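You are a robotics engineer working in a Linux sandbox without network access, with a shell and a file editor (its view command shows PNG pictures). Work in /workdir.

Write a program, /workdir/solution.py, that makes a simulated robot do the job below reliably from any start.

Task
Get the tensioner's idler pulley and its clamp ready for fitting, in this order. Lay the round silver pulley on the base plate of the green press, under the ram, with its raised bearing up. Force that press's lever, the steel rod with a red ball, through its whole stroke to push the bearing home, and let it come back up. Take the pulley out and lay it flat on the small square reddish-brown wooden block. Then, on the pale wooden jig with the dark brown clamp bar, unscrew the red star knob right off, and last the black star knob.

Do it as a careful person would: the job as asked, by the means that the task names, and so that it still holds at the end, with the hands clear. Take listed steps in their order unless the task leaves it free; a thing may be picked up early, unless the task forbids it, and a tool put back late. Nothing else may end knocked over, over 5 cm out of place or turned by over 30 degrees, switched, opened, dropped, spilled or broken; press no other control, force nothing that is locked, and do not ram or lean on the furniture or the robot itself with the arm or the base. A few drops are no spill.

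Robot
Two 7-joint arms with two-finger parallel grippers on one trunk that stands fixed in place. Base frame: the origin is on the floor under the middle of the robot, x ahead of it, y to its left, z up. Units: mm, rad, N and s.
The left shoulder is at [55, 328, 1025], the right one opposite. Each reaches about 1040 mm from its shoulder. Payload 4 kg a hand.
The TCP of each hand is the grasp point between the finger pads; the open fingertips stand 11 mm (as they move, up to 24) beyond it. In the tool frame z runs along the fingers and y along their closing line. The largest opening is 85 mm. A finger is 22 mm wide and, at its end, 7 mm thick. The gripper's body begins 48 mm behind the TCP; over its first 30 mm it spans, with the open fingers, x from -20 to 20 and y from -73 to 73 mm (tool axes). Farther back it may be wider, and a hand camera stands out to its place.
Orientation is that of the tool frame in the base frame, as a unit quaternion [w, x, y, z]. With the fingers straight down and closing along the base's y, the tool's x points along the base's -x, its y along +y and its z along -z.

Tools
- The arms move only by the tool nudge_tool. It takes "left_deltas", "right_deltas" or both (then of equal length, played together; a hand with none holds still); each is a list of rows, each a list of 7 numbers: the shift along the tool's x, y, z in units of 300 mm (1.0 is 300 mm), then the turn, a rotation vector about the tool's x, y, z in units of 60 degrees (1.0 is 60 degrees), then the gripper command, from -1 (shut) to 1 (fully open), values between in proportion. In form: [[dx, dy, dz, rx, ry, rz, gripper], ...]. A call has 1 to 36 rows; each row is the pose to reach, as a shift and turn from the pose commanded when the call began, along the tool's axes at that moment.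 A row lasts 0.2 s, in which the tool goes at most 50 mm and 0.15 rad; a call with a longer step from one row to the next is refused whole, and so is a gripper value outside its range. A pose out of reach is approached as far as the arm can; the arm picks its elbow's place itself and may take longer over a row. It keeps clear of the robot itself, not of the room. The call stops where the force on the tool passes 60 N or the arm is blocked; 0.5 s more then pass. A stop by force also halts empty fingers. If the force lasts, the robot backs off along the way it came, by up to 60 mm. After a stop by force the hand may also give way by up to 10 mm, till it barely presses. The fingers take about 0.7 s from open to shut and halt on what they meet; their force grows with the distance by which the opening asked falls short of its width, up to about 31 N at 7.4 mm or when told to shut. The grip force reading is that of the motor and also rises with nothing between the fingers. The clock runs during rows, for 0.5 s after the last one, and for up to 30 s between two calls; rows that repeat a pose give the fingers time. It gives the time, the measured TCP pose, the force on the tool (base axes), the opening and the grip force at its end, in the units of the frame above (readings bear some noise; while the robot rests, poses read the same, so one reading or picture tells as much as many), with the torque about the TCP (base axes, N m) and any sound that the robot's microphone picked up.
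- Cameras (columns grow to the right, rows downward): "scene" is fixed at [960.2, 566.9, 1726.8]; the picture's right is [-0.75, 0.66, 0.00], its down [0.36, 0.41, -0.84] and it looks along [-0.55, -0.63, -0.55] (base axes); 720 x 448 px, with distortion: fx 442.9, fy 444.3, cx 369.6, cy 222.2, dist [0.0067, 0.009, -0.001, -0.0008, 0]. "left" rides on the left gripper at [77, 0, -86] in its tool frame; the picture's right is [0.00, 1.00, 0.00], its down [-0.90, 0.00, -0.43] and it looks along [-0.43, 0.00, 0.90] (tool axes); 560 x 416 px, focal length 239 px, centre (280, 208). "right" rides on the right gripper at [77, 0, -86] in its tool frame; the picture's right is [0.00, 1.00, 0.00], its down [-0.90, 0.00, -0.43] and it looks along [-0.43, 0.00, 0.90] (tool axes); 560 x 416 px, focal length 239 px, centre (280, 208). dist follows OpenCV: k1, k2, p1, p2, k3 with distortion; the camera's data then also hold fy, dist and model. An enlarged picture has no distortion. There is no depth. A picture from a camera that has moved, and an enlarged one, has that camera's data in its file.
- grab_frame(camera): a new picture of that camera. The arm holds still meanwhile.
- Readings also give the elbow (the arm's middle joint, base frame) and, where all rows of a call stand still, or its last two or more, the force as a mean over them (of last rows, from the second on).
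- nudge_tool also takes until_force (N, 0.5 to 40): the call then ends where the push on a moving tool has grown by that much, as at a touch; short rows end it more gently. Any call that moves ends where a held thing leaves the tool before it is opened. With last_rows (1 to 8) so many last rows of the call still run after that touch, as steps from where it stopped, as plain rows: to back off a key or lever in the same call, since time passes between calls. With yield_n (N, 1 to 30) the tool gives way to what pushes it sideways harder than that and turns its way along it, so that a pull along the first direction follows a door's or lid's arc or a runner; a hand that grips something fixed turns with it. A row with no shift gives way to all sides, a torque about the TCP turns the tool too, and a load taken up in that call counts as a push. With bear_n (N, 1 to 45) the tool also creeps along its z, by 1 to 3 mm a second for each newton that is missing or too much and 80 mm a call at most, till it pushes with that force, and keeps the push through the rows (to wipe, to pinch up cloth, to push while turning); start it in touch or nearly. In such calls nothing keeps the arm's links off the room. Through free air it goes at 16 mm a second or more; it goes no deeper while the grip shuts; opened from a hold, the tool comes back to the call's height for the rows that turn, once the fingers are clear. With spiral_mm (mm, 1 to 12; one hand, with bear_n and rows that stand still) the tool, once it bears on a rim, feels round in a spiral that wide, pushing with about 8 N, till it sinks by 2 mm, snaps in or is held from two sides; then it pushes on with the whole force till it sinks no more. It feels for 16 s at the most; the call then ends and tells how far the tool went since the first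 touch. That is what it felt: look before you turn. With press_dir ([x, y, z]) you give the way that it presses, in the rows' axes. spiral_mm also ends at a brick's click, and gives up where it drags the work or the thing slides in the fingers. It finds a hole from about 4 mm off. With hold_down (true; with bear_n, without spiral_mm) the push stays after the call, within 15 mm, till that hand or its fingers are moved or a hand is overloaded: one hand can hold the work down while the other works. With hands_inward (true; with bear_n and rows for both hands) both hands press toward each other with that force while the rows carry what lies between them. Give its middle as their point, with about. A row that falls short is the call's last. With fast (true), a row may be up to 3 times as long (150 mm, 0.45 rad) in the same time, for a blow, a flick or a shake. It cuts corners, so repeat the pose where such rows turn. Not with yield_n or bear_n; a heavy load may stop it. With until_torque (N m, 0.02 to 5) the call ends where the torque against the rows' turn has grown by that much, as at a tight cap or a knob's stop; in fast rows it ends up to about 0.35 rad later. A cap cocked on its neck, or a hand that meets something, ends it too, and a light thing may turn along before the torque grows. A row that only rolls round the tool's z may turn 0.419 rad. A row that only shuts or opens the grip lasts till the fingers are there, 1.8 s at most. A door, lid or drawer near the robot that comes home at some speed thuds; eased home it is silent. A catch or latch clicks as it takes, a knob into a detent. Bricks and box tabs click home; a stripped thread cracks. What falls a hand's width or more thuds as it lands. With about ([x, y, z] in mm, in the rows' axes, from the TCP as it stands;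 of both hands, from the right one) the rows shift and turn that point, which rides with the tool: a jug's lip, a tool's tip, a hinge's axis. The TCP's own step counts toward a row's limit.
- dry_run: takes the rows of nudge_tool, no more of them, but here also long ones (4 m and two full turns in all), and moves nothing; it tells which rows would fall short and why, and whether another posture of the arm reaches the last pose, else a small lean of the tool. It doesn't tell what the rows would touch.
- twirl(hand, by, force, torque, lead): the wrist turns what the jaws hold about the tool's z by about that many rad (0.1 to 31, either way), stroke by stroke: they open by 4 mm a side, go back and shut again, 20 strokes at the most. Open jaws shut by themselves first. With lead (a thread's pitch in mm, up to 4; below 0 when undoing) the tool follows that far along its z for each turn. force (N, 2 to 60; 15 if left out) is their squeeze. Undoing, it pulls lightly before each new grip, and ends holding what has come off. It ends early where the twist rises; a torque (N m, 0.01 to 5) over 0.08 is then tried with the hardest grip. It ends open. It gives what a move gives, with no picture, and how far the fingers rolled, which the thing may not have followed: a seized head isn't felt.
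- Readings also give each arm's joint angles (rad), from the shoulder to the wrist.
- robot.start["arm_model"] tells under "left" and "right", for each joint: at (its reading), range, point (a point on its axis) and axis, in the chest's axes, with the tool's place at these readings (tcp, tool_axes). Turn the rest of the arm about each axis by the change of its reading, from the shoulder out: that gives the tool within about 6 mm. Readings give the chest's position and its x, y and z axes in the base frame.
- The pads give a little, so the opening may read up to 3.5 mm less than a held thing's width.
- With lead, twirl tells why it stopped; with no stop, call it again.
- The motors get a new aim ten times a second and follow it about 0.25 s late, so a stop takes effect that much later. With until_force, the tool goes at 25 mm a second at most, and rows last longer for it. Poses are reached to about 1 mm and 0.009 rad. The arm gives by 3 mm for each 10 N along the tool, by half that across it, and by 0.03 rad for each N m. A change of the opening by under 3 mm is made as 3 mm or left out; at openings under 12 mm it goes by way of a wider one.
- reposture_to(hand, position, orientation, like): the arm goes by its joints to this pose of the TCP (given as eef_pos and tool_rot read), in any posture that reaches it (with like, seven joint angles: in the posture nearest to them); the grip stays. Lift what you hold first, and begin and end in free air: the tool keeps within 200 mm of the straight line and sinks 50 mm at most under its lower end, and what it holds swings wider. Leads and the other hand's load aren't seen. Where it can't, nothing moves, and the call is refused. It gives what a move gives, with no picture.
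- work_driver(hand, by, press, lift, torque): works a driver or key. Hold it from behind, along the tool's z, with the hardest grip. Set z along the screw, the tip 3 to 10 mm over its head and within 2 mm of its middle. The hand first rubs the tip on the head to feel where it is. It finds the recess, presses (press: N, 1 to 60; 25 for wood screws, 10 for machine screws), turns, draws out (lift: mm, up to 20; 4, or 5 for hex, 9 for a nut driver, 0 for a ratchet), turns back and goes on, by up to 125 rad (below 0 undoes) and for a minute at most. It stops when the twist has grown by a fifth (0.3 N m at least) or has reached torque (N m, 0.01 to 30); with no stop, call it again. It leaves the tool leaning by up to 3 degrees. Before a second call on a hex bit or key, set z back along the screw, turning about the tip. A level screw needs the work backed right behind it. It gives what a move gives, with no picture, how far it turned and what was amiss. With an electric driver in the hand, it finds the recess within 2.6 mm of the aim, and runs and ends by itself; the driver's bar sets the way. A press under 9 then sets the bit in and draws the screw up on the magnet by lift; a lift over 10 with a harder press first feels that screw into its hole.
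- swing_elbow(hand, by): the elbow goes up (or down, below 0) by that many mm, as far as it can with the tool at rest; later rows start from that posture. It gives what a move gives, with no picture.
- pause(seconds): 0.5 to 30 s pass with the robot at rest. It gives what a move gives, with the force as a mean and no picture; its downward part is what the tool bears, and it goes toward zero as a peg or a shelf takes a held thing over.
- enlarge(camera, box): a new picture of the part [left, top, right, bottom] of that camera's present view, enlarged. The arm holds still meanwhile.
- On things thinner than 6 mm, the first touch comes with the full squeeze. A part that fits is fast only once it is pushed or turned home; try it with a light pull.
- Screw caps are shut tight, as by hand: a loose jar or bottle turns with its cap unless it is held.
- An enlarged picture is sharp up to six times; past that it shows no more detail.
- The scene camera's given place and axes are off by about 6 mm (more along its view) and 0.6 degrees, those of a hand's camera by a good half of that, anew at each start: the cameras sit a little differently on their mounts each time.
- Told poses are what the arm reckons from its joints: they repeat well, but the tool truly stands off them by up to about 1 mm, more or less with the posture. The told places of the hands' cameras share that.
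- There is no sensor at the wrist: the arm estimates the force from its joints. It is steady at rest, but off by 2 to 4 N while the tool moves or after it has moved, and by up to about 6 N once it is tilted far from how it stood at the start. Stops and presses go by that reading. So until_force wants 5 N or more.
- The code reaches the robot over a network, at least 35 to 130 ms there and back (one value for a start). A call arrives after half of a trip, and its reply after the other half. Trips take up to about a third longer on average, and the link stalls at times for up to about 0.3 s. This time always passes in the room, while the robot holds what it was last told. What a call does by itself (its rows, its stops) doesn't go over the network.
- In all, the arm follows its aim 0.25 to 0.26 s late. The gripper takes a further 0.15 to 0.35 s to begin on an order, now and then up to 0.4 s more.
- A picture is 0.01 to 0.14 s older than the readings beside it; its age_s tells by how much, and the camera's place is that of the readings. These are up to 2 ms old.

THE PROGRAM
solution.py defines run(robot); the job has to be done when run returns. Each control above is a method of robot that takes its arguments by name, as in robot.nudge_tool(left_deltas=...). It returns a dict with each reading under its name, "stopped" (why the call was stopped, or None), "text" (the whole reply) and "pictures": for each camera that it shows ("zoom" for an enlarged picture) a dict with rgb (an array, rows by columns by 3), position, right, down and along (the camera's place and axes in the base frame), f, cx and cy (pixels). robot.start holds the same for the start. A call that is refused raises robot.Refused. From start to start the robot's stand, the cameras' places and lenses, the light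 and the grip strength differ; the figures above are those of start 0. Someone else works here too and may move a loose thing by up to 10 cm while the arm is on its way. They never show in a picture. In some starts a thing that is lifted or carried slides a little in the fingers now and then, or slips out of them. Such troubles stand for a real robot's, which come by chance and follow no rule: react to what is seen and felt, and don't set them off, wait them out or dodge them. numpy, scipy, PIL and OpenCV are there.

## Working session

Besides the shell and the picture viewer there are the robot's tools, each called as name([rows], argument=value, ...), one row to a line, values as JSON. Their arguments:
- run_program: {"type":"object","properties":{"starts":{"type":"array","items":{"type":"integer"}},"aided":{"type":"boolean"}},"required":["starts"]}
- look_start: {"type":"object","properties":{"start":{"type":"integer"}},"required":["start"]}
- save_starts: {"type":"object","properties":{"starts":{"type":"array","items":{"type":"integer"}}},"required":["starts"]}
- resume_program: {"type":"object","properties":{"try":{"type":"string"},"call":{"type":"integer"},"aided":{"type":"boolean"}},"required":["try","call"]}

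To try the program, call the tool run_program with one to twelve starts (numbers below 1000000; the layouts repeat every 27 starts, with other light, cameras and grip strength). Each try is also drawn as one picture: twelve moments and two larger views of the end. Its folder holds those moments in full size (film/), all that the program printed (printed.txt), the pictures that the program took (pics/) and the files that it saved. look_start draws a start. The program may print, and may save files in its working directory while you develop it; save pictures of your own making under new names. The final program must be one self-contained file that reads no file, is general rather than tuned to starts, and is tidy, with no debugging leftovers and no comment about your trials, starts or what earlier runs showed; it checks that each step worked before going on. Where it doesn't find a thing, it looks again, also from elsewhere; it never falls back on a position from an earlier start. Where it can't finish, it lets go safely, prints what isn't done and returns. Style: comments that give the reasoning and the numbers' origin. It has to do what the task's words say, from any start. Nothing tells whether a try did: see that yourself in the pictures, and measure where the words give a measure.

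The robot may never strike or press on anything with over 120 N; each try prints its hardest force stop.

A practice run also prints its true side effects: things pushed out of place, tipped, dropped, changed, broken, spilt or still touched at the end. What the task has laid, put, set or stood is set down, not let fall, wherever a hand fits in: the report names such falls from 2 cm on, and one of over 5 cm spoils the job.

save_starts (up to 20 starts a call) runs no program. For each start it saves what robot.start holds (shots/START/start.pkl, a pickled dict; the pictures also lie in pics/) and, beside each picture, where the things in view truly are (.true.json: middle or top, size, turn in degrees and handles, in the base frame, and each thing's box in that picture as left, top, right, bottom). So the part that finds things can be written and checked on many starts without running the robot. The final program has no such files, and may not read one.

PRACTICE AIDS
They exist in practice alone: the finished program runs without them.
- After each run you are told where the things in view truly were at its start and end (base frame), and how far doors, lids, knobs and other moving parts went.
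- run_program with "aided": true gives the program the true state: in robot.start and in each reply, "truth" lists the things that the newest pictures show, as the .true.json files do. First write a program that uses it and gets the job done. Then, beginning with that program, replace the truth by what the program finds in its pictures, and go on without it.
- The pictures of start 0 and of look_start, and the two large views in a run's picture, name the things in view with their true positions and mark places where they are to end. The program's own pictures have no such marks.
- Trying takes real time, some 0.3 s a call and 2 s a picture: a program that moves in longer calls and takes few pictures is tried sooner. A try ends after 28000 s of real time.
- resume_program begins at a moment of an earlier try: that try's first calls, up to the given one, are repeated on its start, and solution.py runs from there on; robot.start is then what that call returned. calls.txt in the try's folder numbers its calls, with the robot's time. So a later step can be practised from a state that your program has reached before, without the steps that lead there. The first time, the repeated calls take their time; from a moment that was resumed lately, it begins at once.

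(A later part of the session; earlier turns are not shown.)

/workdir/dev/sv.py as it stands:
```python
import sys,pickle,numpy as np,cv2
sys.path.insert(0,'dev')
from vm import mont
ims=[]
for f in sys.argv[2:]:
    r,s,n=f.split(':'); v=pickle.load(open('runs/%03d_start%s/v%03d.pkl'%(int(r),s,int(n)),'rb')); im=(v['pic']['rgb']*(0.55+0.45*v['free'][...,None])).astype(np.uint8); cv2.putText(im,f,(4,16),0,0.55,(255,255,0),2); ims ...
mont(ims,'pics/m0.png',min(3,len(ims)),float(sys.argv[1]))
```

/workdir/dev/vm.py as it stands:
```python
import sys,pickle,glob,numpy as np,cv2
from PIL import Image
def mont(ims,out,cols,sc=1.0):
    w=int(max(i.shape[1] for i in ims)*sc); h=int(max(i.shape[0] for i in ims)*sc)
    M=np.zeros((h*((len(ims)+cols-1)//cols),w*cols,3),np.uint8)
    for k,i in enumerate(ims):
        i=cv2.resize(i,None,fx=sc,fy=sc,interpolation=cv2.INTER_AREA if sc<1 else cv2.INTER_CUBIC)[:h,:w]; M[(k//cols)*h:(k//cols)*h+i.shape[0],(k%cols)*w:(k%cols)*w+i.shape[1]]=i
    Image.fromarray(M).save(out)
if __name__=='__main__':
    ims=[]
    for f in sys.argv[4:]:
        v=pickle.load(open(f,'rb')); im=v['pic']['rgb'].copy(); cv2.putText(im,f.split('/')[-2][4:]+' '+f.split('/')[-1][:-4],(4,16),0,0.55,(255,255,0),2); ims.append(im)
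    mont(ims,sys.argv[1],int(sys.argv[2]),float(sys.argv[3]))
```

```bash
cd /workdir && grep -n "" runs/018_start9/log.txt | sed -n '20,200p' | cut -c1-170 | grep -v "outline q" | head -70
```

```text
20:25 l go>go>follow 9 [534  38 958] F [0 0 2] g85 q [-0.1  0.5 -0.4  2.2 -2.   0.6  2.8] 
21:   look 4 left mount q 0.94 
22:   find pulley err [ 0.1 -0.1  0. ] yaw 0 tilt [0. 0.] 
23:27 l hop>take_pulley>follow 6 [558  -5 923] F [0 0 2] g85 q [ 0.1  0.7 -0.3  2.1 -2.2  0.6  2.9] 
24:29 l hop>take_pulley>feel 7 [570 -25 918] F [0 0 2] g85 q [ 0.2  0.7 -0.2  2.  -2.2  0.6  2.8] 
25:30 l hop>take_pulley>grip 1 [571 -24 918] F [ 0 -1  2] g76 q [ 0.2  0.7 -0.2  2.  -2.2  0.6  2.8] 
26:31 l press_bearing>hop>follow 3 [570 -24 936] F [-1 -2 -1] g76 q [ 0.1  0.6 -0.2  2.  -2.1  0.6  2.7] 
27:35 l go>go>follow 14 [709  76 968] F [ 0 -2  1] g76 q [-0.1  0.9 -0.2  1.2 -1.   1.1  1.9] 
28:36 l go>fake>grip 1 [709  76 968] F [ 0 -2  3] g85 q [-0.1  0.9 -0.2  1.2 -1.   1.1  1.9] 
29:STAGED DROP
30:37 l press_bearing>hop>grip 1 [709  76 968] F [ 1 -2  3] g85 q [-0.1  0.9 -0.2  1.2 -1.   1.1  1.9] 
31:38 l press_bearing>hop>feel 3 [709  75 978] F [ 0 -2  1] g85 q [-0.1  0.9 -0.2  1.2 -1.   1.1  1.9] 
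32:40 l press_bearing>hop>follow 6 [ 696  144 1019] F [ 1 -2  1] g85 q [-0.2  0.8 -0.2  1.2 -1.   1.2  1.9] 
33:   TRUE idler pulley [702.0, 107.0, 937.0] -23.0 90
34:   look 5 left mount q 0.94 
35:   find pulley LOST 
36:42 l go>go>follow 3 [ 687  194 1078] F [ 0 -1  1] g85 q [-0.3  0.8 -0.2  1.1 -0.9  1.4  1.8] 
37:   look 6 left mount q 0.94 
38:   find pulley LOST 
39:45 l go>go>follow 5 [ 598  266 1181] F [ 1 -1  1] g85 q [-0.3  0.3 -0.   1.3 -0.8  1.3  1.5] 
40:   look 7 left mount q 0.94 
41:   find pulley LOST 
42:51 l go>go>follow 4 [ 528  201 1179] F [1 0 1] g85 q [-0.1 -0.1 -0.1  1.8 -0.6  0.8  0.9] 
43:   look 8 left mount q 0.94 
44:   find pulley err [-359.8 -143.2   44.2] yaw 0 tilt [ -0.2 -60.3] 
45:   plan az 0 dip 25 -> [-140.    -0.5    0. ] az -80
46:62 l go>go>follow 14 [ 297    1 1006] F [0 0 2] g85 q [-0.6 -0.8 -1.7  2.2  0.5  0.4 -1.7] ["left hand out of reach, approached as far as the arm can: row 12 (row 12: 
47:63 l _run_code>let_go>grip 1 [ 298    1 1006] F [0 0 2] g85 q [-0.6 -0.8 -1.7  2.2  0.5  0.4 -1.7] 
48:67 l _run_code>let_go>feel 15 [ 276    3 1018] F [1 0 2] g85 q [-0.8 -0.4 -2.3  2.2  1.1  0.9 -2.3] ["left hand out of reach, approached as far as the arm can: row 7 (
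49:68 r _run_code>let_go>grip 1 [ 374 -335 1130] F [-1  1  0] g85 q [-1.9 -0.4 -1.3  1.6 -0.4  1.7 -2.6] 
50:71 r _run_code>let_go>feel 15 [ 374 -335 1190] F [-1  2  1] g85 q [-2.  -0.4 -1.3  1.4 -0.4  1.8 -2.6] 
51:73 l go>go>follow 16 [ 321   95 1048] F [ 0 -2  1] g85 q [-0.6  0.1 -2.1  2.5  1.5  1.1 -2.3] ['left hand out of reach, approached as far as the arm can: row 4 (row 4:
52:87 r let_go>park>reposture 0 [ 480 -430 1160] F [0 1 3] g85 q [-0.9  0.3 -0.   1.5 -0.9  1.6  2. ] 
53:88 r _run_code>let_go>grip 1 [ 480 -430 1160] F [0 1 4] g85 q [-0.9  0.3 -0.   1.5 -0.9  1.6  2. ] 
54:   look 9 left mount q 0.94 
55:   find pulley LOST 
56:   plan az 0 dip 25 -> [-140.    -0.5    0. ] az -80
57:91 l go>go>follow 6 [ 281   11 1002] F [ 0 -1  1] g85 q [-0.8 -0.5 -2.2  2.3  1.2  0.8 -2.4] ["left hand out of reach, approached as far as the arm can: row 4 (row 4: 
58:92 l _run_code>let_go>grip 1 [ 281   11 1002] F [ 0 -1  2] g85 q [-0.8 -0.5 -2.2  2.3  1.2  0.8 -2.4] 
59:92 l _run_code>let_go>feel 16 [ 281   11 1002] F [ 0 -1  1] g85 q [-0.8 -0.5 -2.2  2.3  1.2  0.8 -2.4] ["left hand out of reach, approached as far as the arm can: row 
60:93 r _run_code>let_go>grip 1 [ 480 -430 1160] F [-1  1  2] g85 q [-0.9  0.3 -0.   1.5 -0.9  1.6  2. ] 
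61:97 r _run_code>let_go>feel 15 [ 456 -472 1194] F [-1  1  3] g85 q [-0.9  0.3 -0.   1.4 -0.9  1.8  1.9] 
62:99 l go>go>follow 16 [ 314   81 1029] F [ 0 -1  2] g85 q [-0.3 -0.4 -1.5  2.5  1.6  0.5 -2.5] ['left hand out of reach, approached as far as the arm can: row 3 (row 3:
63:100 r let_go>park>reposture 0 [ 480 -430 1160] F [1 1 2] g85 q [-0.9  0.3 -0.   1.5 -0.9  1.6  2. ] 
64:101 r _run_code>let_go>grip 1 [ 480 -430 1160] F [1 1 2] g85 q [-0.9  0.3 -0.   1.5 -0.9  1.6  2. ] 
65:   look 10 left mount q 0.94 
66:   find pulley LOST 
67:   plan az 0 dip 25 -> [-140.    -0.5    0. ] az -80
68:104 l go>go>follow 5 [282  13 999] F [ 2 -1  2] g85 q [-0.6 -0.6 -2.   2.3  1.   0.6 -2.3] ["left hand out of reach, approached as far as the arm can: row 3 (row 3: th
69:105 l _run_code>let_go>grip 1 [282  14 999] F [ 2 -1  1] g85 q [-0.6 -0.6 -2.   2.3  1.   0.6 -2.3] 
70:108 l _run_code>let_go>feel 16 [ 271   15 1005] F [ 2 -1  1] g85 q [-0.5 -0.8 -1.7  2.3  0.6  0.4 -1.8] ["left hand out of reach, approached as far as the arm can: row
71:108 r _run_code>let_go>grip 1 [ 480 -430 1160] F [0 1 2] g85 q [-0.9  0.3 -0.   1.5 -0.9  1.6  2. ] 
72:112 r _run_code>let_go>feel 15 [ 455 -472 1194] F [0 1 2] g85 q [-0.9  0.3 -0.   1.4 -0.9  1.8  1.9] 
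73:114 l go>go>follow 16 [ 305   81 1031] F [0 0 1] g85 q [-0.3 -0.7 -1.3  2.5  1.1  0.1 -1.9] ['left hand out of reach, approached as far as the arm can: row 3 (row 3: j
74:115 r let_go>park>reposture 0 [ 480 -430 1160] F [1 0 2] g85 q [-0.9  0.3 -0.   1.5 -0.9  1.6  2. ] 
75:116 r _run_code>let_go>grip 1 [ 480 -430 1160] F [0 1 2] g85 q [-0.9  0.3 -0.   1.5 -0.9  1.6  2. ] 
76:   look 11 left mount q 0.94 
77:   find pulley LOST 
```

```bash
cd /workdir && echo S3; grep -n "" runs/018_start3/log.txt | sed -n '/STAGED/,$p' | cut -c1-130 | grep -v "outline q" | head -24; echo S4;  grep -n "" runs/018_start4/log.txt | sed -n '/STAGED/,$p' | grep -E "TRUE|find|plan|feel|grip" | cut -c1-125 | head -50
```

```text
S3
29:STAGED DROP
30:36 l press_bearing>hop>grip 1 [650 -30 975] F [0 2 1] g85 q [ 0.1  0.8 -0.2  1.4 -1.2  0.9  2. ] 
31:37 l press_bearing>hop>feel 3 [649 -29 986] F [1 2 1] g85 q [ 0.1  0.8 -0.2  1.4 -1.2  0.9  2. ] 
32:38 l press_bearing>hop>follow 5 [ 637   40 1025] F [1 1 0] g85 q [-0.1  0.7 -0.2  1.5 -1.1  1.   2. ] 
33:   TRUE idler pulley [616.0, -27.0, 937.0] -72.0 90
34:   look 5 left mount q 0.98 
35:   find pulley LOST 
36:41 l go>go>follow 3 [ 628   90 1085] F [0 3 1] g85 q [-0.1  0.6 -0.1  1.4 -1.1  1.2  1.9] 
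37:   look 6 left mount q 0.98 
38:   find pulley LOST 
39:44 l go>go>follow 5 [ 649  191 1179] F [0 2 1] g85 q [-0.2  0.8 -0.1  0.6 -0.8  1.8  1.5] 
40:   look 7 left mount q 0.98 
41:   find pulley LOST 
42:50 l go>go>follow 5 [ 539  161 1180] F [-1  1  1] g85 q [-0.   0.1  0.   1.6 -0.8  1.2  1.3] 
43:   look 8 left mount q 0.98 
44:   find pulley LOST 
45:56 l go>go>follow 4 [ 470   97 1182] F [-1  1  1] g85 q [-0.  -0.1 -0.4  1.8 -0.3  0.7  0.4] 
46:   look 9 left mount q 0.98 
47:   find pulley LOST 
48:61 l _run_code>let_go>grip 1 [ 470   97 1182] F [-1  1  2] g85 q [-0.  -0.1 -0.4  1.8 -0.3  0.7  0.4] 
49:64 l _run_code>let_go>feel 15 [ 435  122 1224] F [-1  2  1] g85 q [-0.  -0.3 -0.3  1.8 -0.4  0.9  0.5] 
50:65 r _run_code>let_go>grip 1 [ 374 -335 1129] F [0 0 0] g85 q [-1.9 -0.4 -1.3  1.6 -0.4  1.7 -2.6] 
51:68 r _run_code>let_go>feel 15 [ 373 -335 1189] F [1 0 0] g85 q [-2.  -0.4 -1.3  1.4 -0.4  1.8 -2.6] 
52:71 l go>go>follow 11 [ 481  430 1159] F [0 2 2] g85 q [-0.4  0.4  0.7  1.6 -1.   1.8  2.1] 
S4
30:38 l press_bearing>hop>grip 1 [ 586 -119  976] F [ 0 -1  0] g85 q [ 0.4  0.7 -0.   1.6 -1.5  0.8  2.1] 
31:39 l press_bearing>hop>feel 3 [ 586 -119  986] F [ 0 -2 -1] g85 q [ 0.4  0.7  0.   1.6 -1.5  0.8  2.1] 
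33:   TRUE idler pulley [532.0, -209.0, 921.0] -42.0 180
35:   find pulley err [ -1.7  -6.1 -10. ] yaw 0 tilt [0. 0.] 
36:   plan az -60 dip 30 -> [-0.2 44.  40. ] az -80
39:   find pulley err [ 0.  -0.1 -2.5] yaw 0 tilt [ 0.3 -0. ] 
40:   plan az -70 dip 30 -> [-0.2 44.  40. ] az -80
43:   find pulley err [-0.5 -0.1 -2.2] yaw 0 tilt [0.1 0.1] 
45:52 l hop>take_pulley>feel 7 [ 531 -209  926] F [-1  0 -1] g85 q [ 0.7  0.7  0.   1.7 -2.1  0.6  2.5] 
46:54 l hop>take_pulley>grip 1 [ 532 -209  926] F [-1  0 -2] g74 q [ 0.7  0.7  0.   1.7 -2.1  0.6  2.5] 
49:   TRUE idler pulley [679.0, -113.0, 970.0] -56.0 180
51:60 l lower>lower>feel 9 [ 678 -114  966] F [1 0 1] g74 q [ 0.3  0.9  0.1  1.2 -1.3  1.   1.9] ['stopped in row 6 (left han
52:61 l lower>lower>feel 6 [ 678 -114  966] F [0 0 2] g74 q [ 0.3  0.9  0.1  1.2 -1.3  1.   1.9] ['stopped in row 4 (left han
53:62 l press_bearing>hop>grip 1 [ 679 -114  966] F [ 0 -1  1] g85 q [ 0.3  0.9  0.1  1.2 -1.3  1.   1.9] 
55:   TRUE idler pulley [678.0, -114.0, 961.0] -56.0 180
57:   find pulley err [-0.6 -0.1 -4.5] yaw 0 tilt [-11.9  -1.9] 
58:   plan az -80 dip 8 -> [ 0.  0. 40.] az -80
61:   find pulley err [-0.6  0.2 -1.8] yaw 0 tilt [0.5 0.5] 
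62:   plan az -80 dip 21 -> [ 0.  0. 40.] az -80
65:   find pulley err [-1.1  0.7 -4.8] yaw 0 tilt [-13.4  -1. ] 
66:   plan az -80 dip 7 -> [ 0.  0. 40.] az -80
69:   find pulley err [-0.6  0.2 -1.8] yaw 0 tilt [0.5 0.5] 
70:   plan az -80 dip 21 -> [ 0.  0. 40.] az -80
73:   find pulley err [-0.6  0.7 -4.8] yaw 0 tilt [-13.2  -1.1] 
74:   plan az -80 dip 7 -> [ 0.  0. 40.] az -80
77:   find pulley err [-0.6  0.2 -1.8] yaw 0 tilt [0.5 0.5] 
78:   plan az -80 dip 21 -> [ 0.  0. 40.] az -80
81:   find pulley err [-1.1  1.4 -4.2] yaw 0 tilt [-12.7  -1.6] 
82:88 l _run_code>let_go>grip 1 [ 665  -45 1005] F [-1 -2  0] g85 q [ 0.2  0.8 -0.   1.4 -1.5  1.1  2.1] 
83:92 l _run_code>let_go>feel 15 [ 655   11 1026] F [ 0 -2  0] g85 q [ 0.1  0.8  0.   1.4 -1.4  1.2  2.1] 
84:92 r _run_code>let_go>grip 1 [ 374 -336 1130] F [-1 -1  0] g85 q [-1.9 -0.4 -1.3  1.6 -0.4  1.7 -2.6] 
85:96 r _run_code>let_go>feel 15 [ 374 -336 1190] F [-2  0  0] g85 q [-2.  -0.4 -1.3  1.4 -0.4  1.8 -2.6] 
88:103 l _run_code>let_go>grip 1 [ 480  430 1160] F [ 0 -2  0] g85 q [-0.8  0.3  0.   1.5 -0.9  1.6  2. ] 
90:118 r _run_code>let_go>grip 1 [ 479 -430 1160] F [ 0 -2  0] g85 q [-0.9  0.3 -0.   1.5 -0.9  1.6  2. ] 
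92:   find pulley err [  1.6  -4.6 -10. ] yaw 0 tilt [0. 0.] 
93:   plan az -80 dip 20 -> [ 0.  0. 40.] az -80
96:   find pulley err [-0.6  0.4 -2. ] yaw 0 tilt [0.5 0.5] 
97:   plan az -80 dip 21 -> [ 0.  0. 40.] az -80
100:   find pulley err [-0.9  0.7 -4.5] yaw 0 tilt [-12.9  -1.4] 
101:   plan az -80 dip 7 -> [ 0.  0. 40.] az -80
104:   find pulley err [-0.6  0.2 -2. ] yaw 0 tilt [0.5 0.5] 
105:   plan az -80 dip 21 -> [ 0.  0. 40.] az -80
108:   find pulley err [-0.9  0.9 -4.2] yaw 0 tilt [-13.4  -1. ] 
109:   plan az -80 dip 7 -> [ 0.  0. 40.] az -80
112:   find pulley err [-0.9  0.2 -2. ] yaw 0 tilt [0.5 0.5] 
113:   plan az -80 dip 21 -> [ 0.  0. 40.] az -80
116:   find pulley err [-0.6  1.2 -4.2] yaw 0 tilt [-12.8  -1.1] 
117:142 l _run_code>let_go>grip 1 [ 666  -45 1004] F [ 0 -1  2] g85 q [-0.   0.9 -0.4  1.4 -1.3  0.9  2.1] 
118:146 l _run_code>let_go>feel 15 [ 656   10 1026] F [ 0 -2  1] g85 q [-0.1  0.8 -0.4  1.4 -1.2  1.   2.1] 
119:147 r _run_code>let_go>grip 1 [ 480 -430 1160] F [ 0 -3 -1] g85 q [-0.9  0.3 -0.   1.5 -0.9  1.6  2. ] 
```

```bash
cd /workdir && grep -l twirl dev/*.py; grep -n "twirl\|until_torque\|bear_n" dev/e*.py | cut -c1-220; for f in $(grep -l "rolled" runs/00*/printed.txt runs/01[0-3]*/printed.txt 2>/dev/null); do echo "== $f"; grep -i "rolled\|torque\|jig" $f | head -8 | cut -c1-200; done | head -60; python dev/sv.py 0.75 18:9:5 18:9:8 18:3:5 18:3:9 18:4:9 18:17:26
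```

```text
dev/c_job_old.py
dev/e4.py
dev/e5.py
dev/e6.py
dev/e4.py:26:        L.last=robot.twirl(hand='left',by=-12.5,force=20,lead=-1.25); L.say('twirl'); txt(L.last)
dev/e5.py:21:    L.last=robot.nudge_tool(left_deltas=[[0,0,0,0,0,0,-1]]*6,bear_n=20,hold_down=True,press_dir=[float(v) for v in R.T@-UP]); L.say('hold'); txt(L.last)
dev/e5.py:28:        Rr.last=robot.twirl(hand='right',by=-12.5,force=25,lead=-1.25); Rr.say('twirl'); txt(Rr.last); print(Rr.last['left_wrist_force'])
dev/e6.py:32:        Rr.last=robot.twirl(hand='right',by=-5,force=25,lead=-1.0); Rr.say('twirl')
dev/e8.py:20:            roll(0.1,-1,pre=5,bear_n=20); tr(robot.grab_frame(camera='left'),'star knob','clamping jig')
dev/e8.py:21:            roll(0.2,-1,pre=2,bear_n=20); tr(robot.grab_frame(camera='left'),'star knob','clamping jig')
dev/e8.py:22:            roll(4.9,-1,pre=2,bear_n=20)
dev/e8.py:23:        elif i==1: roll(5.2,-1,pre=3,bear_n=15)
== runs/006_start0/printed.txt
   TXT ['stops so far: 1', 'fingers rolled: -12.497', 'strokes: 5']
   TRUE clamping jig [423.0, 158.0, 920.0] 0 86.0 None
   TXT ['stops so far: 1', 'fingers rolled: -12.497', 'strokes: 6']
   TRUE clamping jig [424.0, 154.0, 920.0] 0 82.0 None
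   TXT ['stops so far: 1', 'fingers rolled: -11.345', 'strokes: 5']
   TRUE clamping jig [460.0, 123.0, 920.0] 0 10.0 None
== runs/007_start0/printed.txt
   TXT ['stops so far: 1', 'fingers rolled: 0.0', 'strokes: 0', 'stopped: the jaws are shut, and hold nothing']
   TRUE clamping jig [420.0, 153.0, 920.0] 0 90.0 None
== runs/008_start0/printed.txt
   TXT ['stops so far: 1', 'fingers rolled: -12.409', 'strokes: 6']
   TRUE clamping jig [433.0, 164.0, 920.0] 0 78.0 None
   TXT ['stops so far: 1', 'fingers rolled: -12.497', 'strokes: 5']
   TRUE clamping jig [434.0, 164.0, 920.0] 0 79.0 None
   TXT ['stops so far: 1', 'fingers rolled: -12.497', 'strokes: 5']
   TRUE clamping jig [433.0, 163.0, 920.0] 0 79.0 None
   TXT ['stops so far: 1', 'fingers rolled: -6.458', 'strokes: 3', 'stopped: it has come off its thread and is still held']
   TRUE clamping jig [433.0, 163.0, 920.0] 0 79.0 None
```

View /workdir/pics/m0.png

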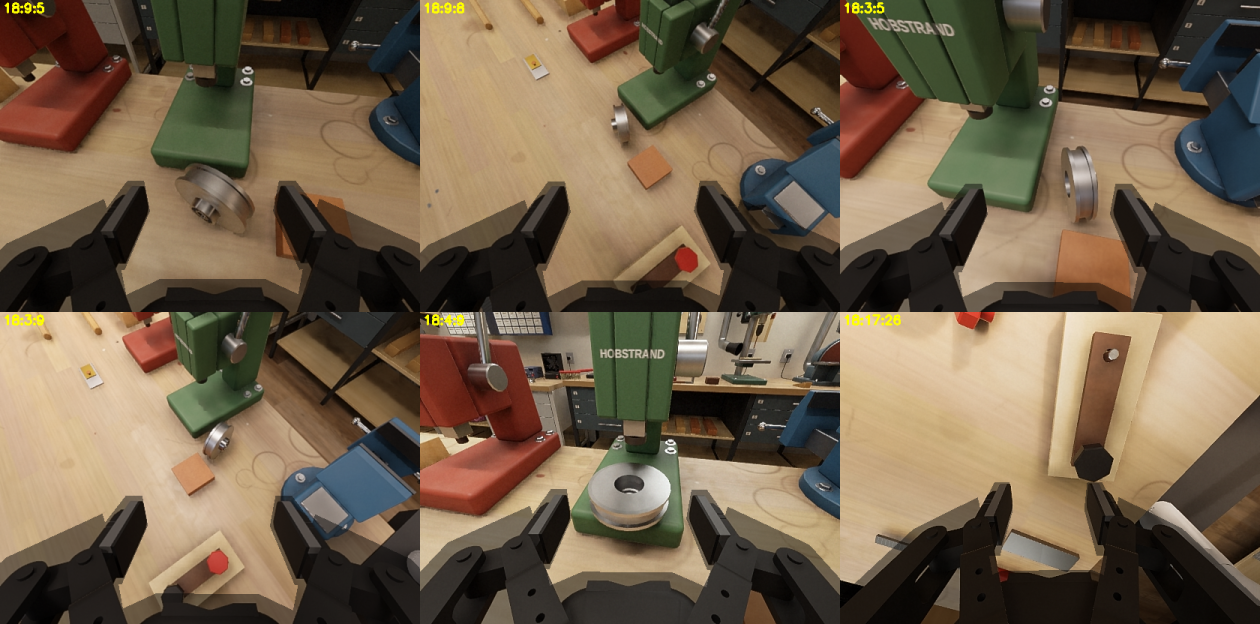

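```bash
cd /workdir && cat dev/e8.py | cut -c1-200; for r in runs/009* runs/010* runs/011*; do echo == $r; head -30 $r/printed.txt | cut -c1-170; done 2>/dev/null | head -70; sed -n 165,175p runs/018_start17/calls.txt
```

```text
def tr(r,*names): print('   TRUE',[(t['centre'],t['yaw'],t['tilt']) for n in names for t in truth(r,n)])
def say(s,what,p=None):
    r=s.last
    print(s.hand,what,'t=%.1f'%r['time_s'],'p',s.p,'F',s.get('wrist_force'),'Tz',s.get('ft_torque')[2],'gap',s.get('finger_gap'),'q',s.get('joint angles')[[0,1,2,6]],(r['stopped'] or '')[:50])
Arm.say=say
def run(robot):
    T=Arm(robot,'left'); sgn=-1
    Kn=np.array([420.5,116.5,953.])
    def roll(a,g,pre=0,**kw):
        n=int(np.ceil(abs(a)/0.41))
        T.last=robot.nudge_tool(**{T.hand+'_deltas':[[0,0,0,0,0,0,g]]*pre+[[0,0,0,0,0,-a*(i+1)/n/(np.pi/3),g] for i in range(n)]},**kw); T.g=g; T.say('roll %.1f'%a)
    T.go([(Kn+[0,0,60],slant(-90,90))],g=0.3)
    q7=T.get('joint angles')[6]
    roll(-2.6-sgn*q7,0.3)
    Rs=T.R; z=Kn[2]
    for i in range(4):
        T.go([(np.array([Kn[0],Kn[1],z]),Rs)],g=0.3,step=20)
        T.grip(-1)
        if i==0:
            roll(0.1,-1,pre=5,bear_n=20); tr(robot.grab_frame(camera='left'),'star knob','clamping jig')
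            roll(0.2,-1,pre=2,bear_n=20); tr(robot.grab_frame(camera='left'),'star knob','clamping jig')
            roll(4.9,-1,pre=2,bear_n=20)
        elif i==1: roll(5.2,-1,pre=3,bear_n=15)
        else: roll(5.2,-1)
        z+=5.2/6.283*1.25
        tr(robot.grab_frame(camera='left'),'star knob','clamping jig')
        T.grip(0.3)
        roll(-5.2,0.3)
        tr(robot.grab_frame(camera='left'),'star knob','clamping jig')
== runs/009_start0
right repost t=128.3 p [ 450.4  -99.4 1150.3] F [-0.8 -2.2  0.6] gap 85.3 q [0.9  0.09 0.54 0.53] 
left go t=131.3 p [419.8 280.5 967. ] F [ 0.9  2.7 -2.8] gap 85.3 q [-0.99  0.66 -0.71  2.23] 
left go t=133.7 p [420.5 230.3 916.7] F [ 1.4  3.  -0.8] gap 85.3 q [-0.9   0.75 -0.72  2.28] 
left grip t=135.4 p [420.4 230.5 916.9] F [ 0.6  2.  -1.5] gap 80.0 q [-0.9   0.75 -0.72  2.28] 
right go t=137.8 p [ 419.5  115.3 1014.2] F [-1.2 -2.2  0.1] gap 59.2 q [ 1.12  0.69  0.5  -0.35] 
right go t=139.4 p [419.7 115.9 953.4] F [-1.6 -1.   0.5] gap 59.2 q [ 1.14  0.73  0.5  -0.32] 
right twirl t=175.1 p [419.7 113.6 956.7] F [-0.5 -0.4  1.8] gap 53.5 q [ 0.83  0.7  -0.12  1.28] 
   TRUE [([422.0, 114.0, 942.0], 10.0, 0), ([421.0, 205.0, 941.0], 90.0, 0), ([421.0, 159.0, 920.0], 90.0, 0)]
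right twirl t=213.5 p [419.5 113.4 958.7] F [-1.8 -0.8  1.4] gap 53.5 q [0.9  0.69 0.03 0.05] 
   TRUE [([421.0, 113.0, 943.0], -63.0, 0), ([421.0, 205.0, 941.0], 90.0, 0), ([421.0, 159.0, 920.0], 90.0, 0)]
right twirl t=240.8 p [419.9 114.4 960.4] F [ 1.6 -0.9  0.1] gap 53.5 q [ 0.67  0.73 -0.46  1.68] 
   TRUE [([420.0, 113.0, 944.0], -136.0, 0), ([421.0, 204.0, 941.0], 90.0, 0), ([421.0, 158.0, 920.0], 90.0, 0)]
right twirl t=279.4 p [420.9 113.  963.8] F [-0.1 -1.  -2. ] gap 52.5 q [ 0.78  0.7  -0.22  0.49] 
   TRUE [([420.0, 113.0, 945.0], 150.0, 0), ([420.0, 204.0, 941.0], 90.0, 0), ([420.0, 158.0, 920.0], 90.0, 0)]
right twirl t=307.7 p [420.1 111.3 966.6] F [ 0.1 -1.9  0.2] gap 52.7 q [ 0.56  0.76 -0.67  2.15] 
   TRUE [([421.0, 113.0, 946.0], 76.0, 0), ([420.0, 203.0, 941.0], 90.0, 0), ([420.0, 157.0, 920.0], 90.0, 0)]
right twirl t=345.4 p [418.9 111.4 969.3] F [-2.4 -2.1 -1.5] gap 54.0 q [ 0.68  0.7  -0.4   0.98] 
   TRUE [([421.0, 112.0, 947.0], 2.0, 0), ([420.0, 202.0, 941.0], 90.0, 0), ([420.0, 157.0, 920.0], 90.0, 0)]
right twirl t=372.9 p [418.8 110.9 970.8] F [-0.3 -2.1  2.3] gap 54.0 q [ 0.52  0.8  -0.82  2.63] 
   TRUE [([421.0, 111.0, 948.0], -72.0, 0), ([420.0, 202.0, 941.0], 90.0, 0), ([420.0, 156.0, 920.0], 90.0, 0)]
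right twirl t=393.0 p [421.1 111.7 976.6] F [ 0.9 -0.6 -0.8] gap 36.3 q [ 0.5   0.81 -0.87  2.79] it has come off its thread and is still held
   TRUE [([420.0, 113.0, 954.0], 118.0, 1), ([420.0, 202.0, 941.0], 90.0, 0), ([420.0, 157.0, 920.0], 90.0, 0)]
== runs/010_start0
right roll -2.3 t=142.1 p [419.6 115.9 953.1] F [-0.3  0.1  1.4] gap 55.2 q [ 1.42  0.96  1.3  -2.25] 
right go t=142.9 p [419.7 115.9 953.4] F [-1.4 -0.8  0.5] gap 55.2 q [ 1.42  0.95  1.29 -2.25] 
right grip t=144.3 p [420.7 115.6 953.8] F [-2.9 -2.8  0. ] gap 36.8 q [ 1.41  0.96  1.29 -2.25] 
right roll 5.2 t=149.3 p [420.9 114.7 955.3] F [-2.8 -3.2  2.9] gap 35.9 q [ 0.43  0.96 -1.17  1.87] 
right go t=150.8 p [420.4 114.2 957.7] F [-2.5 -3.1 -1.8] gap 35.9 q [ 0.44  0.96 -1.16  1.87] stopped in row 3 (right hand): the force on the to
   TRUE [([421.0, 115.0, 944.0], 20.0, 1), ([420.0, 206.0, 943.0], 90.0, 1), ([420.0, 160.0, 922.0], 90.0, 1)]
right go t=151.7 p [421.6 115.7 956. ] F [-2.2 -3.8  1.1] gap 35.9 q [ 0.44  0.96 -1.16  1.87] 
right grip t=153.1 p [421.  116.9 955.4] F [ 0.7 -1.4  0.2] gap 55.2 q [ 0.44  0.96 -1.16  1.86] 
right roll -5.2 t=158.2 p [420.6 116.8 955.2] F [ 0.1 -0.6  0. ] gap 55.2 q [ 1.41  0.96  1.3  -2.26] 
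right go t=159.0 p [420.2 115.5 954.2] F [-0.7 -0.8  0. ] gap 55.2 q [ 1.42  0.96  1.3  -2.25] 
right grip t=161.1 p [420.9 115.  954.3] F [-2.2 -0.9  0. ] gap 36.8 q [ 1.41  0.96  1.29 -2.25] 
right roll 5.2 t=166.1 p [421.4 114.8 954.6] F [-1.  -4.   0.3] gap 36.8 q [ 0.42  0.96 -1.17  1.86] 
right go t=167.5 p [420.3 115.  957.8] F [-0.4 -2.9 -2.2] gap 36.8 q [ 0.43  0.95 -1.16  1.87] stopped in row 3 (right hand): the force on the to
   TRUE [([420.0, 114.0, 947.0], -43.0, 1), ([420.0, 206.0, 944.0], 90.0, 1), ([419.0, 160.0, 923.0], 90.0, 1)]
right go t=168.4 p [421.2 115.5 955.7] F [-2.6 -2.9  2.6] gap 36.8 q [ 0.43  0.96 -1.17  1.87] 
right grip t=169.6 p [421.4 115.4 954.7] F [-0.6 -3.5  0.3] gap 55.2 q [ 0.43  0.96 -1.16  1.87] 
right roll -5.2 t=174.7 p [421.  116.  954.7] F [-1.5 -3.7  2.6] gap 55.2 q [ 1.42  0.96  1.3  -2.25] 
right go t=175.5 p [420.2 116.1 954.2] F [-0.5 -0.6  1.1] gap 55.2 q [ 1.41  0.95  1.3  -2.25] 
right grip t=176.9 p [420.4 115.8 954.9] F [-1.4 -2.4 -0.6] gap 36.3 q [ 1.41  0.95  1.29 -2.25] 
right roll 5.2 t=181.9 p [422.  115.  956.4] F [-2.2 -3.5  0.3] gap 36.3 q [ 0.42  0.95 -1.17  1.86] 
right go t=183.3 p [420.8 115.2 958.8] F [-0.2 -2.5 -1.3] gap 36.3 q [ 0.44  0.95 -1.16  1.86] stopped in row 3 (right hand): the force on the to
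   TRUE [([418.0, 113.0, 949.0], -105.0, 1), ([419.0, 205.0, 945.0], 90.0, 1), ([419.0, 159.0, 924.0], 90.0, 1)]
right go t=184.2 p [422.1 115.7 957.5] F [-1.6 -4.1  1.8] gap 36.3 q [ 0.43  0.96 -1.17  1.87] 
right grip t=185.4 p [421.9 115.5 956.1] F [-2.1 -2.2 -0.5] gap 55.6 q [ 0.43  0.96 -1.17  1.87] 
right roll -5.2 t=191.0 p [421.6 114.6 955.6] F [-1.8 -0.9 -0.7] gap 55.6 q [ 1.41  0.95  1.3  -2.25] 
right go t=191.8 p [420.  116.4 955.9] F [ 0.3 -1.5 -0.6] gap 55.6 q [ 1.42  0.95  1.3  -2.25] 
right grip t=193.3 p [419.7 116.9 956.4] F [-1.  -0.6 -0.6] gap 36.3 q [ 1.41  0.96  1.3  -2.26] 
right roll 5.2 t=198.4 p [422.4 115.6 957.1] F [-0.5 -2.2 -1. ] gap 36.3 q [ 0.44  0.94 -1.14  1.89] 
right go t=199.9 p [421.  115.7 960.5] F [-1.2 -6.2 -1.5] gap 36.3 q [ 0.45  0.94 -1.13  1.89] stopped in row 3 (right hand): the force on the to
   TRUE [([417.0, 114.0, 952.0], -167.0, 1), ([418.0, 205.0, 947.0], 89.0, 1), ([418.0, 159.0, 926.0], 89.0, 1)]
== runs/011_start0
left go t=125.5 p [ 419.7  116.1 1012.5] F [-2.5  0.5 -0.2] Tz -0.01 gap 55.2 q [ 0.04  0.38 -0.7   0.79] 
left roll -1.8 t=127.6 p [ 419.6  116.3 1013. ] F [-0.6  1.2 -1.4] Tz -0.05 gap 55.2 q [-0.27  0.7  -1.44  2.18] 
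left go t=129.1 p [420.6 116.6 952.2] F [-1.1 -0.7 -0.3] Tz 0.24 gap 55.2 q [-0.24  0.76 -1.36  2.12] 
left grip t=130.8 p [420.8 117.  952.9] F [-1.  -0.7 -1.9] Tz 0.21 gap 36.8 q [-0.25  0.76 -1.36  2.12] 
left roll 0.1 t=132.6 p [421.5 116.9 951.8] F [ 0.5  3.6 17.9] Tz -0.28 gap 36.8 q [-0.24  0.74 -1.34  2.05] 
   TRUE [([421.0, 118.0, 941.0], 90.0, 0), ([421.0, 208.0, 941.0], 90.0, 0), ([421.0, 162.0, 920.0], 90.0, 0)]
left roll 0.2 t=134.0 p [422.3 116.5 950.8] F [ 0.7  4.7 17.1] Tz -0.41 gap 35.7 q [-0.22  0.71 -1.28  1.88] 
   TRUE [([420.0, 117.0, 941.0], 92.0, 0), ([416.0, 207.0, 941.0], 92.0, 0), ([418.0, 161.0, 920.0], 92.0, 0)]
left roll 4.9 t=142.4 p [423.2 115.7 950.8] F [ 0.4 -0.2 19.5] Tz -0.54 gap 35.9 q [ 0.55  0.35  0.02 -2.33] 
   TRUE [([423.0, 119.0, 941.0], 10.0, 0), ([512.0, 134.0, 941.0], 9.0, 0), ([467.0, 126.0, 920.0], 9.0, 0)]
left grip t=144.8 p [422.7 115.7 950.6] F [-0.8 -0.7 -0.7] Tz 0.03 gap 55.6 q [ 0.55  0.35  0.02 -2.33] 
left roll -5.2 t=149.9 p [421.2 116.8 939.7] F [-0.7  0.5 -1.1] Tz 0.16 gap 55.6 q [-0.25  1.03 -1.65  1.9 ] 
   TRUE [([435.0, 124.0, 941.0], -154.0, 0), ([353.0, 86.0, 941.0], -155.0, 0), ([395.0, 105.0, 920.0], -155.0, 0)]
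left go t=150.8 p [419.7 117.2 953.2] F [-1.8 -1.4 -0.8] Tz -0.07 gap 55.2 q [-0.25  1.   -1.67  1.9 ] 
left grip t=152.2 p [419.9 117.2 954.2] F [-0.9  0.5  2.5] Tz -0.06 gap 35.3 q [-0.25  1.   -1.67  1.9 ] 
165 512.4 s nudge_tool
166 514.3 s nudge_tool
167 517.1 s nudge_tool
168 517.1 s grab_frame
169 518.1 s nudge_tool
170 519.5 s nudge_tool
171 520.4 s nudge_tool
172 522.2 s nudge_tool
173 558.4 s twirl
174 559.8 s nudge_tool
175 561.5 s nudge_tool
```

```bash
cd /workdir && cat > dev/k_base.py <<'EOF'
import numpy as np
np.set_printoptions(precision=1, suppress=True, linewidth=200)
def tr(robot):
    r = robot.grab_frame(camera='left')
    print('   TRUE', [(t['name'][:4], t['centre'], t['yaw']) for t in r['truth'] if t['name'] in ('star knob', 'clamping jig') and t['centre'][0] < 480])
def say(r, what):
    print(what, 't%.0f' % r['time_s'], np.array(r['left_eef_pos']), 'F', np.array(r['left_wrist_force']), 'Tz', r['left_ft_torque'][2], 'gap', r['left_finger_gap'], 'grip', r['left_grip_force'], 'RF', np.array(r['right_wrist_force']), [l for l in r['text'].split('\n') if l.startswith(('fingers', 'strokes', 'stopped'))])
EOF
cat dev/k_base.py - > solution.py <<'EOF'
def run(robot):
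    say(robot.start, 'start'); tr(robot)
    for by in (0.3, 0.5, 1, 2):
        say(robot.twirl(hand='left', by=-by, force=40, lead=-1.25), 'twirl %.1f' % by); tr(robot)
EOF
```

```text
(no output)
```

resume_program(try="018_start17", call=172, aided=true)

```text
start 17: the program ran to its end; ended at 589 s after 9 calls; force stops 0; side effects: jig plate is still touched; picture: runs/019_start17/film.png
truly, at the start (base frame, mm): idler pulley middle [570.0, -25.0, 911.0], turned 0.0 degrees; arbor press anvil top [730.0, -10.0, 940.0], turned 180.0 degrees; arbor press lever middle [680.0, -79.0, 1191.0], turned to -0.0 degrees (shut 0.0, open 115.0); cherry foot block middle [590.0, 110.0, 912.0], turned 0.0 degrees; clamping jig middle [420.0, 210.0, 920.0], turned 90.0 degrees; vise handle middle [390.0, -256.0, 950.0], turned to 0.0 degrees (shut 0.0, open 4080.0); star knob middle [420.0, 256.0, 941.0], turned 90.0 degrees; steel flat bar middle [350.0, 410.0, 904.0], turned 0.0 degrees; vise jaw middle [390.0, -161.0, 963.0], slid to 0.0 (shut 0.0, open 68.0); jig clamp bar middle [420.0, 210.0, 923.0], turned 90.0 degrees; star knob middle [420.0, 166.0, 941.0], turned 90.0 degrees; mill file middle [450.0, 490.0, 911.0], turned 0.0 degrees; pulley bearing middle [570.0, -25.0, 926.0], slid to 0.0 (shut 0.0, open 10.0)
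truly, at the end (base frame, mm): idler pulley middle [590.0, 108.0, 936.0], turned -23.0 degrees; arbor press anvil top [730.0, -10.0, 940.0], turned 180.0 degrees; arbor press lever middle [680.0, -79.0, 1191.0], turned to -0.0 degrees (shut 0.0, open 115.0); cherry foot block middle [590.0, 110.0, 912.0], turned 0.0 degrees; clamping jig middle [397.0, 188.0, 920.0], turned 117.0 degrees; star knob middle [376.0, 229.0, 941.0], turned 117.0 degrees; jig clamp bar middle [397.0, 188.0, 923.0], turned 117.0 degrees; star knob middle [536.0, 164.0, 914.0], turned -71.0 degrees; pulley bearing middle [590.0, 108.0, 941.0], slid to 10.0 (shut 0.0, open 10.0); steel flat bar middle [350.0, 410.0, 904.0], turned 0.0 degrees; mill file middle [450.0, 490.0, 911.0], turned 0.0 degrees; vise jaw middle [390.0, -161.0, 963.0], slid to 0.0 (shut 0.0, open 68.0); arbor press ram middle [730.0, -10.0, 1117.0], slid to 0.0 (shut 0.0, open 40.0); vise handle middle [390.0, -256.0, 950.0], turned to 0.0 degrees (shut 0.0, open 4080.0)
truly, parts that move: arbor press lever turns from 0 (shut) to 115 (open) degrees: -0 at the start, -0 to 109.2 on the way, -0 at the end; vise handle turns from 0 (shut) to 4080 (open) degrees: 0 at the start, 0 to 0 on the way, 0 at the end; vise jaw slides from 0 (shut) to 68 (open) mm: 0 at the start, 0 to 0 on the way, 0 at the end; pulley bearing slides from 0 (shut) to 10 (open) mm: 0 at the start, 0 to 10 on the way, 10 at the end; arbor press ram slides from 0 (shut) to 40 (open) mm: -0 at the start, -0 to 38.1 on the way, 0 at the end; island bench top left drawer slides from 0 (shut) to 370 (open) mm: 0 at the start, 0 to 0 on the way, 0 at the end; copper rivet slides from 0 (shut) to 5 (open) mm: 0 at the start, 0 to 0 on the way, 0 at the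 end; rivet press ram slides from 0 (shut) to 32 (open) mm: -0 at the start, -0 to -0 on the way, -0 at the end
start t522 [421.1 254.6 954. ] F [-0.1 -0.1  2.5] Tz -0.01 gap 56.4 grip 0.0 RF [-2.6 -3.5 20.5] []
   TRUE [('clam', [423.0, 209.0, 920.0], 92.0), ('star', [421.0, 255.0, 941.0], 92.0)]
twirl 0.3 t535 [420.9 254.5 954.9] F [0.  0.2 1.5] Tz -0.12 gap 54.7 grip 0.1 RF [-2.3 -2.6 21.1] ['fingers rolled: -0.297', 'strokes: 2']
   TRUE [('clam', [421.0, 208.0, 920.0], 93.0), ('star', [419.0, 254.0, 941.0], 93.0)]
twirl 0.5 t548 [418.9 253.3 956.4] F [ 0.  -1.   1.4] Tz -0.06 gap 54.1 grip 0.1 RF [-2.1 -1.9 20.1] ['fingers rolled: -0.506', 'strokes: 2']
   TRUE [('clam', [420.0, 208.0, 920.0], 94.0), ('star', [417.0, 254.0, 941.0], 94.0)]
twirl 1.0 t562 [415.7 253.1 957.8] F [-0.7 -0.1  1.3] Tz -0.05 gap 54.5 grip 0.1 RF [-2.6 -2.  20.8] ['fingers rolled: -0.995', 'strokes: 2']
   TRUE [('clam', [413.0, 204.0, 920.0], 100.0), ('star', [405.0, 249.0, 941.0], 100.0)]
twirl 2.0 t589 [392.  267.6 957.7] F [-0.7 -0.3  0.7] Tz -0.12 gap 0.0 grip 17.7 RF [-2.4 -1.9 20.7] ['fingers rolled: -1.326', 'strokes: 3', 'stopped: the grip shut on nothing']
   TRUE [('clam', [397.0, 188.0, 920.0], 117.0), ('star', [376.0, 229.0, 941.0], 117.0)]
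```

```bash
cd /workdir && cat dev/k_base.py - > solution.py <<'EOF'
def run(robot):
    say(robot.nudge_tool(left_deltas=[[0,0,0,0,0,0,-1]]), 'grip'); tr(robot)
    for k in range(8):
        say(robot.nudge_tool(left_deltas=[[0,0,0,0,0,-0.05*(i+1)/(np.pi/3),-1] for i in range(3)]), 'roll'); tr(robot)
EOF
```

```text
(no output)
```

resume_program(try="018_start17", call=172, aided=true)

```text
start 17: the program ran to its end; ended at 534 s after 18 calls; force stops 0; side effects: jig plate is still touched; star knob2 is still touched; picture: runs/020_start17/film.png
truly, at the start (base frame, mm): idler pulley middle [570.0, -25.0, 911.0], turned 0.0 degrees; arbor press anvil top [730.0, -10.0, 940.0], turned 180.0 degrees; arbor press lever middle [680.0, -79.0, 1191.0], turned to -0.0 degrees (shut 0.0, open 115.0); cherry foot block middle [590.0, 110.0, 912.0], turned 0.0 degrees; clamping jig middle [420.0, 210.0, 920.0], turned 90.0 degrees; vise handle middle [390.0, -256.0, 950.0], turned to 0.0 degrees (shut 0.0, open 4080.0); star knob middle [420.0, 256.0, 941.0], turned 90.0 degrees; steel flat bar middle [350.0, 410.0, 904.0], turned 0.0 degrees; vise jaw middle [390.0, -161.0, 963.0], slid to 0.0 (shut 0.0, open 68.0); jig clamp bar middle [420.0, 210.0, 923.0], turned 90.0 degrees; star knob middle [420.0, 166.0, 941.0], turned 90.0 degrees; mill file middle [450.0, 490.0, 911.0], turned 0.0 degrees; pulley bearing middle [570.0, -25.0, 926.0], slid to 0.0 (shut 0.0, open 10.0)
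truly, at the end (base frame, mm): idler pulley middle [590.0, 108.0, 936.0], turned -23.0 degrees; arbor press anvil top [730.0, -10.0, 940.0], turned 180.0 degrees; arbor press lever middle [680.0, -79.0, 1191.0], turned to -0.0 degrees (shut 0.0, open 115.0); cherry foot block middle [590.0, 110.0, 912.0], turned 0.0 degrees; clamping jig middle [420.0, 208.0, 920.0], turned 94.0 degrees; star knob middle [417.0, 254.0, 941.0], turned 94.0 degrees; jig clamp bar middle [420.0, 208.0, 923.0], turned 94.0 degrees; star knob middle [536.0, 164.0, 914.0], turned -71.0 degrees; pulley bearing middle [590.0, 108.0, 941.0], slid to 10.0 (shut 0.0, open 10.0); steel flat bar middle [350.0, 410.0, 904.0], turned 0.0 degrees; mill file middle [450.0, 490.0, 911.0], turned 0.0 degrees; vise jaw middle [390.0, -161.0, 963.0], slid to 0.0 (shut 0.0, open 68.0); arbor press ram middle [730.0, -10.0, 1117.0], slid to 0.0 (shut 0.0, open 40.0); vise handle middle [390.0, -256.0, 950.0], turned to 0.0 degrees (shut 0.0, open 4080.0)
truly, parts that move: arbor press lever turns from 0 (shut) to 115 (open) degrees: -0 at the start, -0 to -0 on the way, -0 at the end; vise handle turns from 0 (shut) to 4080 (open) degrees: 0 at the start, 0 to 0 on the way, 0 at the end; vise jaw slides from 0 (shut) to 68 (open) mm: 0 at the start, 0 to 0 on the way, 0 at the end; pulley bearing slides from 0 (shut) to 10 (open) mm: 0 at the start, 0 to 10 on the way, 10 at the end; arbor press ram slides from 0 (shut) to 40 (open) mm: 0 at the start, 0 to 0 on the way, 0 at the end
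grip t524 [421.  254.5 954.5] F [0.8 0.9 3.2] Tz -0.03 gap 36.8 grip 22.2 RF [-2.9 -3.5 20.6] []
   TRUE [('clam', [423.0, 209.0, 920.0], 92.0), ('star', [421.0, 255.0, 941.0], 92.0)]
roll t525 [420.  254.8 954.3] F [-2.3  0.9  1.6] Tz -0.23 gap 36.3 grip 22.1 RF [-2.3 -3.4 20.6] []
   TRUE [('clam', [422.0, 208.0, 920.0], 92.0), ('star', [420.0, 254.0, 941.0], 93.0)]
roll t526 [419.9 254.4 954.3] F [-4.  -1.8  2. ] Tz -0.54 gap 36.3 grip 21.7 RF [-2.2 -2.7 20.4] []
   TRUE [('clam', [422.0, 208.0, 920.0], 93.0), ('star', [420.0, 254.0, 941.0], 93.0)]
roll t528 [419.6 253.8 954.1] F [-4.  -1.3 -0.2] Tz -0.43 gap 36.8 grip 21.6 RF [-2.1 -2.8 20.4] []
   TRUE [('clam', [422.0, 208.0, 920.0], 93.0), ('star', [420.0, 254.0, 941.0], 93.0)]
roll t529 [419.9 253.4 954.1] F [-3.6 -3.5  2.1] Tz -0.3 gap 36.3 grip 22.5 RF [-2.  -2.2 20.1] []
   TRUE [('clam', [422.0, 209.0, 920.0], 93.0), ('star', [420.0, 255.0, 941.0], 93.0)]
roll t530 [420.2 253.3 953.9] F [-2.8 -1.8  2.2] Tz -0.54 gap 36.3 grip 22.0 RF [-1.5 -1.9 20.1] []
   TRUE [('clam', [422.0, 209.0, 920.0], 93.0), ('star', [420.0, 255.0, 941.0], 93.0)]
roll t531 [420.8 254.1 954. ] F [-1.5 -1.4  1.5] Tz -0.52 gap 36.8 grip 21.6 RF [-1.5 -1.8 20.1] []
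   TRUE [('clam', [422.0, 209.0, 920.0], 93.0), ('star', [420.0, 255.0, 941.0], 93.0)]
roll t532 [421.  254.7 954. ] F [-0.6  0.9  1.3] Tz -0.25 gap 36.3 grip 22.0 RF [-1.6 -2.1 20.3] []
   TRUE [('clam', [422.0, 209.0, 920.0], 93.0), ('star', [420.0, 255.0, 941.0], 93.0)]
roll t534 [419.8 254.2 954.1] F [-2.3 -1.   1.4] Tz -0.59 gap 36.1 grip 21.8 RF [-1.7 -1.7 19.9] []
   TRUE [('clam', [420.0, 208.0, 920.0], 94.0), ('star', [417.0, 254.0, 941.0], 94.0)]
```

```bash
cd /workdir && cat dev/k_base.py - > solution.py <<'EOF'
def run(robot):
    for by in (1, 2, 2):
        say(robot.twirl(hand='left', by=-by, force=60, torque=2.0, lead=-1.25), 'twirl %.1f' % by); tr(robot)
EOF
```

```text
(no output)
```

resume_program(try="018_start17", call=172, aided=true)

```text
start 17: the program ran to its end; ended at 551 s after 6 calls; force stops 0; side effects: jig plate is still touched; picture: runs/021_start17/film.png
truly, at the start (base frame, mm): idler pulley middle [570.0, -25.0, 911.0], turned 0.0 degrees; arbor press anvil top [730.0, -10.0, 940.0], turned 180.0 degrees; arbor press lever middle [680.0, -79.0, 1191.0], turned to -0.0 degrees (shut 0.0, open 115.0); cherry foot block middle [590.0, 110.0, 912.0], turned 0.0 degrees; clamping jig middle [420.0, 210.0, 920.0], turned 90.0 degrees; vise handle middle [390.0, -256.0, 950.0], turned to 0.0 degrees (shut 0.0, open 4080.0); star knob middle [420.0, 256.0, 941.0], turned 90.0 degrees; steel flat bar middle [350.0, 410.0, 904.0], turned 0.0 degrees; vise jaw middle [390.0, -161.0, 963.0], slid to 0.0 (shut 0.0, open 68.0); jig clamp bar middle [420.0, 210.0, 923.0], turned 90.0 degrees; star knob middle [420.0, 166.0, 941.0], turned 90.0 degrees; mill file middle [450.0, 490.0, 911.0], turned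 0.0 degrees; pulley bearing middle [570.0, -25.0, 926.0], slid to 0.0 (shut 0.0, open 10.0)
truly, at the end (base frame, mm): idler pulley middle [590.0, 108.0, 936.0], turned -23.0 degrees; arbor press anvil top [730.0, -10.0, 940.0], turned 180.0 degrees; arbor press lever middle [680.0, -79.0, 1191.0], turned to -0.0 degrees (shut 0.0, open 115.0); cherry foot block middle [590.0, 110.0, 912.0], turned 0.0 degrees; clamping jig middle [418.0, 197.0, 920.0], turned 100.0 degrees; star knob middle [410.0, 242.0, 941.0], turned 100.0 degrees; jig clamp bar middle [418.0, 197.0, 923.0], turned 100.0 degrees; star knob middle [536.0, 164.0, 914.0], turned -71.0 degrees; pulley bearing middle [590.0, 108.0, 941.0], slid to 10.0 (shut 0.0, open 10.0); steel flat bar middle [350.0, 410.0, 904.0], turned 0.0 degrees; mill file middle [450.0, 490.0, 911.0], turned 0.0 degrees; vise jaw middle [390.0, -161.0, 963.0], slid to 0.0 (shut 0.0, open 68.0); arbor press ram middle [730.0, -10.0, 1117.0], slid to 0.0 (shut 0.0, open 40.0); vise handle middle [390.0, -256.0, 950.0], turned to 0.0 degrees (shut 0.0, open 4080.0)
truly, parts that move: arbor press lever turns from 0 (shut) to 115 (open) degrees: -0 at the start, -0 to -0 on the way, -0 at the end; vise handle turns from 0 (shut) to 4080 (open) degrees: 0 at the start, 0 to 0 on the way, 0 at the end; vise jaw slides from 0 (shut) to 68 (open) mm: 0 at the start, 0 to 0 on the way, 0 at the end; pulley bearing slides from 0 (shut) to 10 (open) mm: 0 at the start, 0 to 10 on the way, 10 at the end; arbor press ram slides from 0 (shut) to 40 (open) mm: 0 at the start, 0 to 0 on the way, 0 at the end
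twirl 1.0 t529 [418.  252.2 955. ] F [-0.4  0.7  1. ] Tz 0.12 gap 54.5 grip 0.0 RF [-2.  -1.6 20.2] ['fingers rolled: -0.995', 'strokes: 1']
   TRUE [('clam', [419.0, 207.0, 920.0], 95.0), ('star', [415.0, 253.0, 941.0], 95.0)]
twirl 2.0 t538 [402.5 269.9 960.7] F [1.2 0.3 1.3] Tz -0.06 gap 0.0 grip 12.3 RF [-0.1 -3.6 20.5] ['fingers rolled: -2.007', 'strokes: 2', 'stopped: the grip shut on nothing']
   TRUE [('clam', [418.0, 197.0, 920.0], 100.0), ('star', [410.0, 242.0, 941.0], 100.0)]
twirl 2.0 t551 [401.7 270.2 959. ] F [-0.2 -1.3  1.3] Tz 0.07 gap 0.0 grip 17.7 RF [ 0.  -3.2 20.4] ['fingers rolled: -0.192', 'strokes: 1', 'stopped: the grip shut on nothing']
   TRUE [('clam', [418.0, 197.0, 920.0], 100.0), ('star', [410.0, 242.0, 941.0], 100.0)]
```

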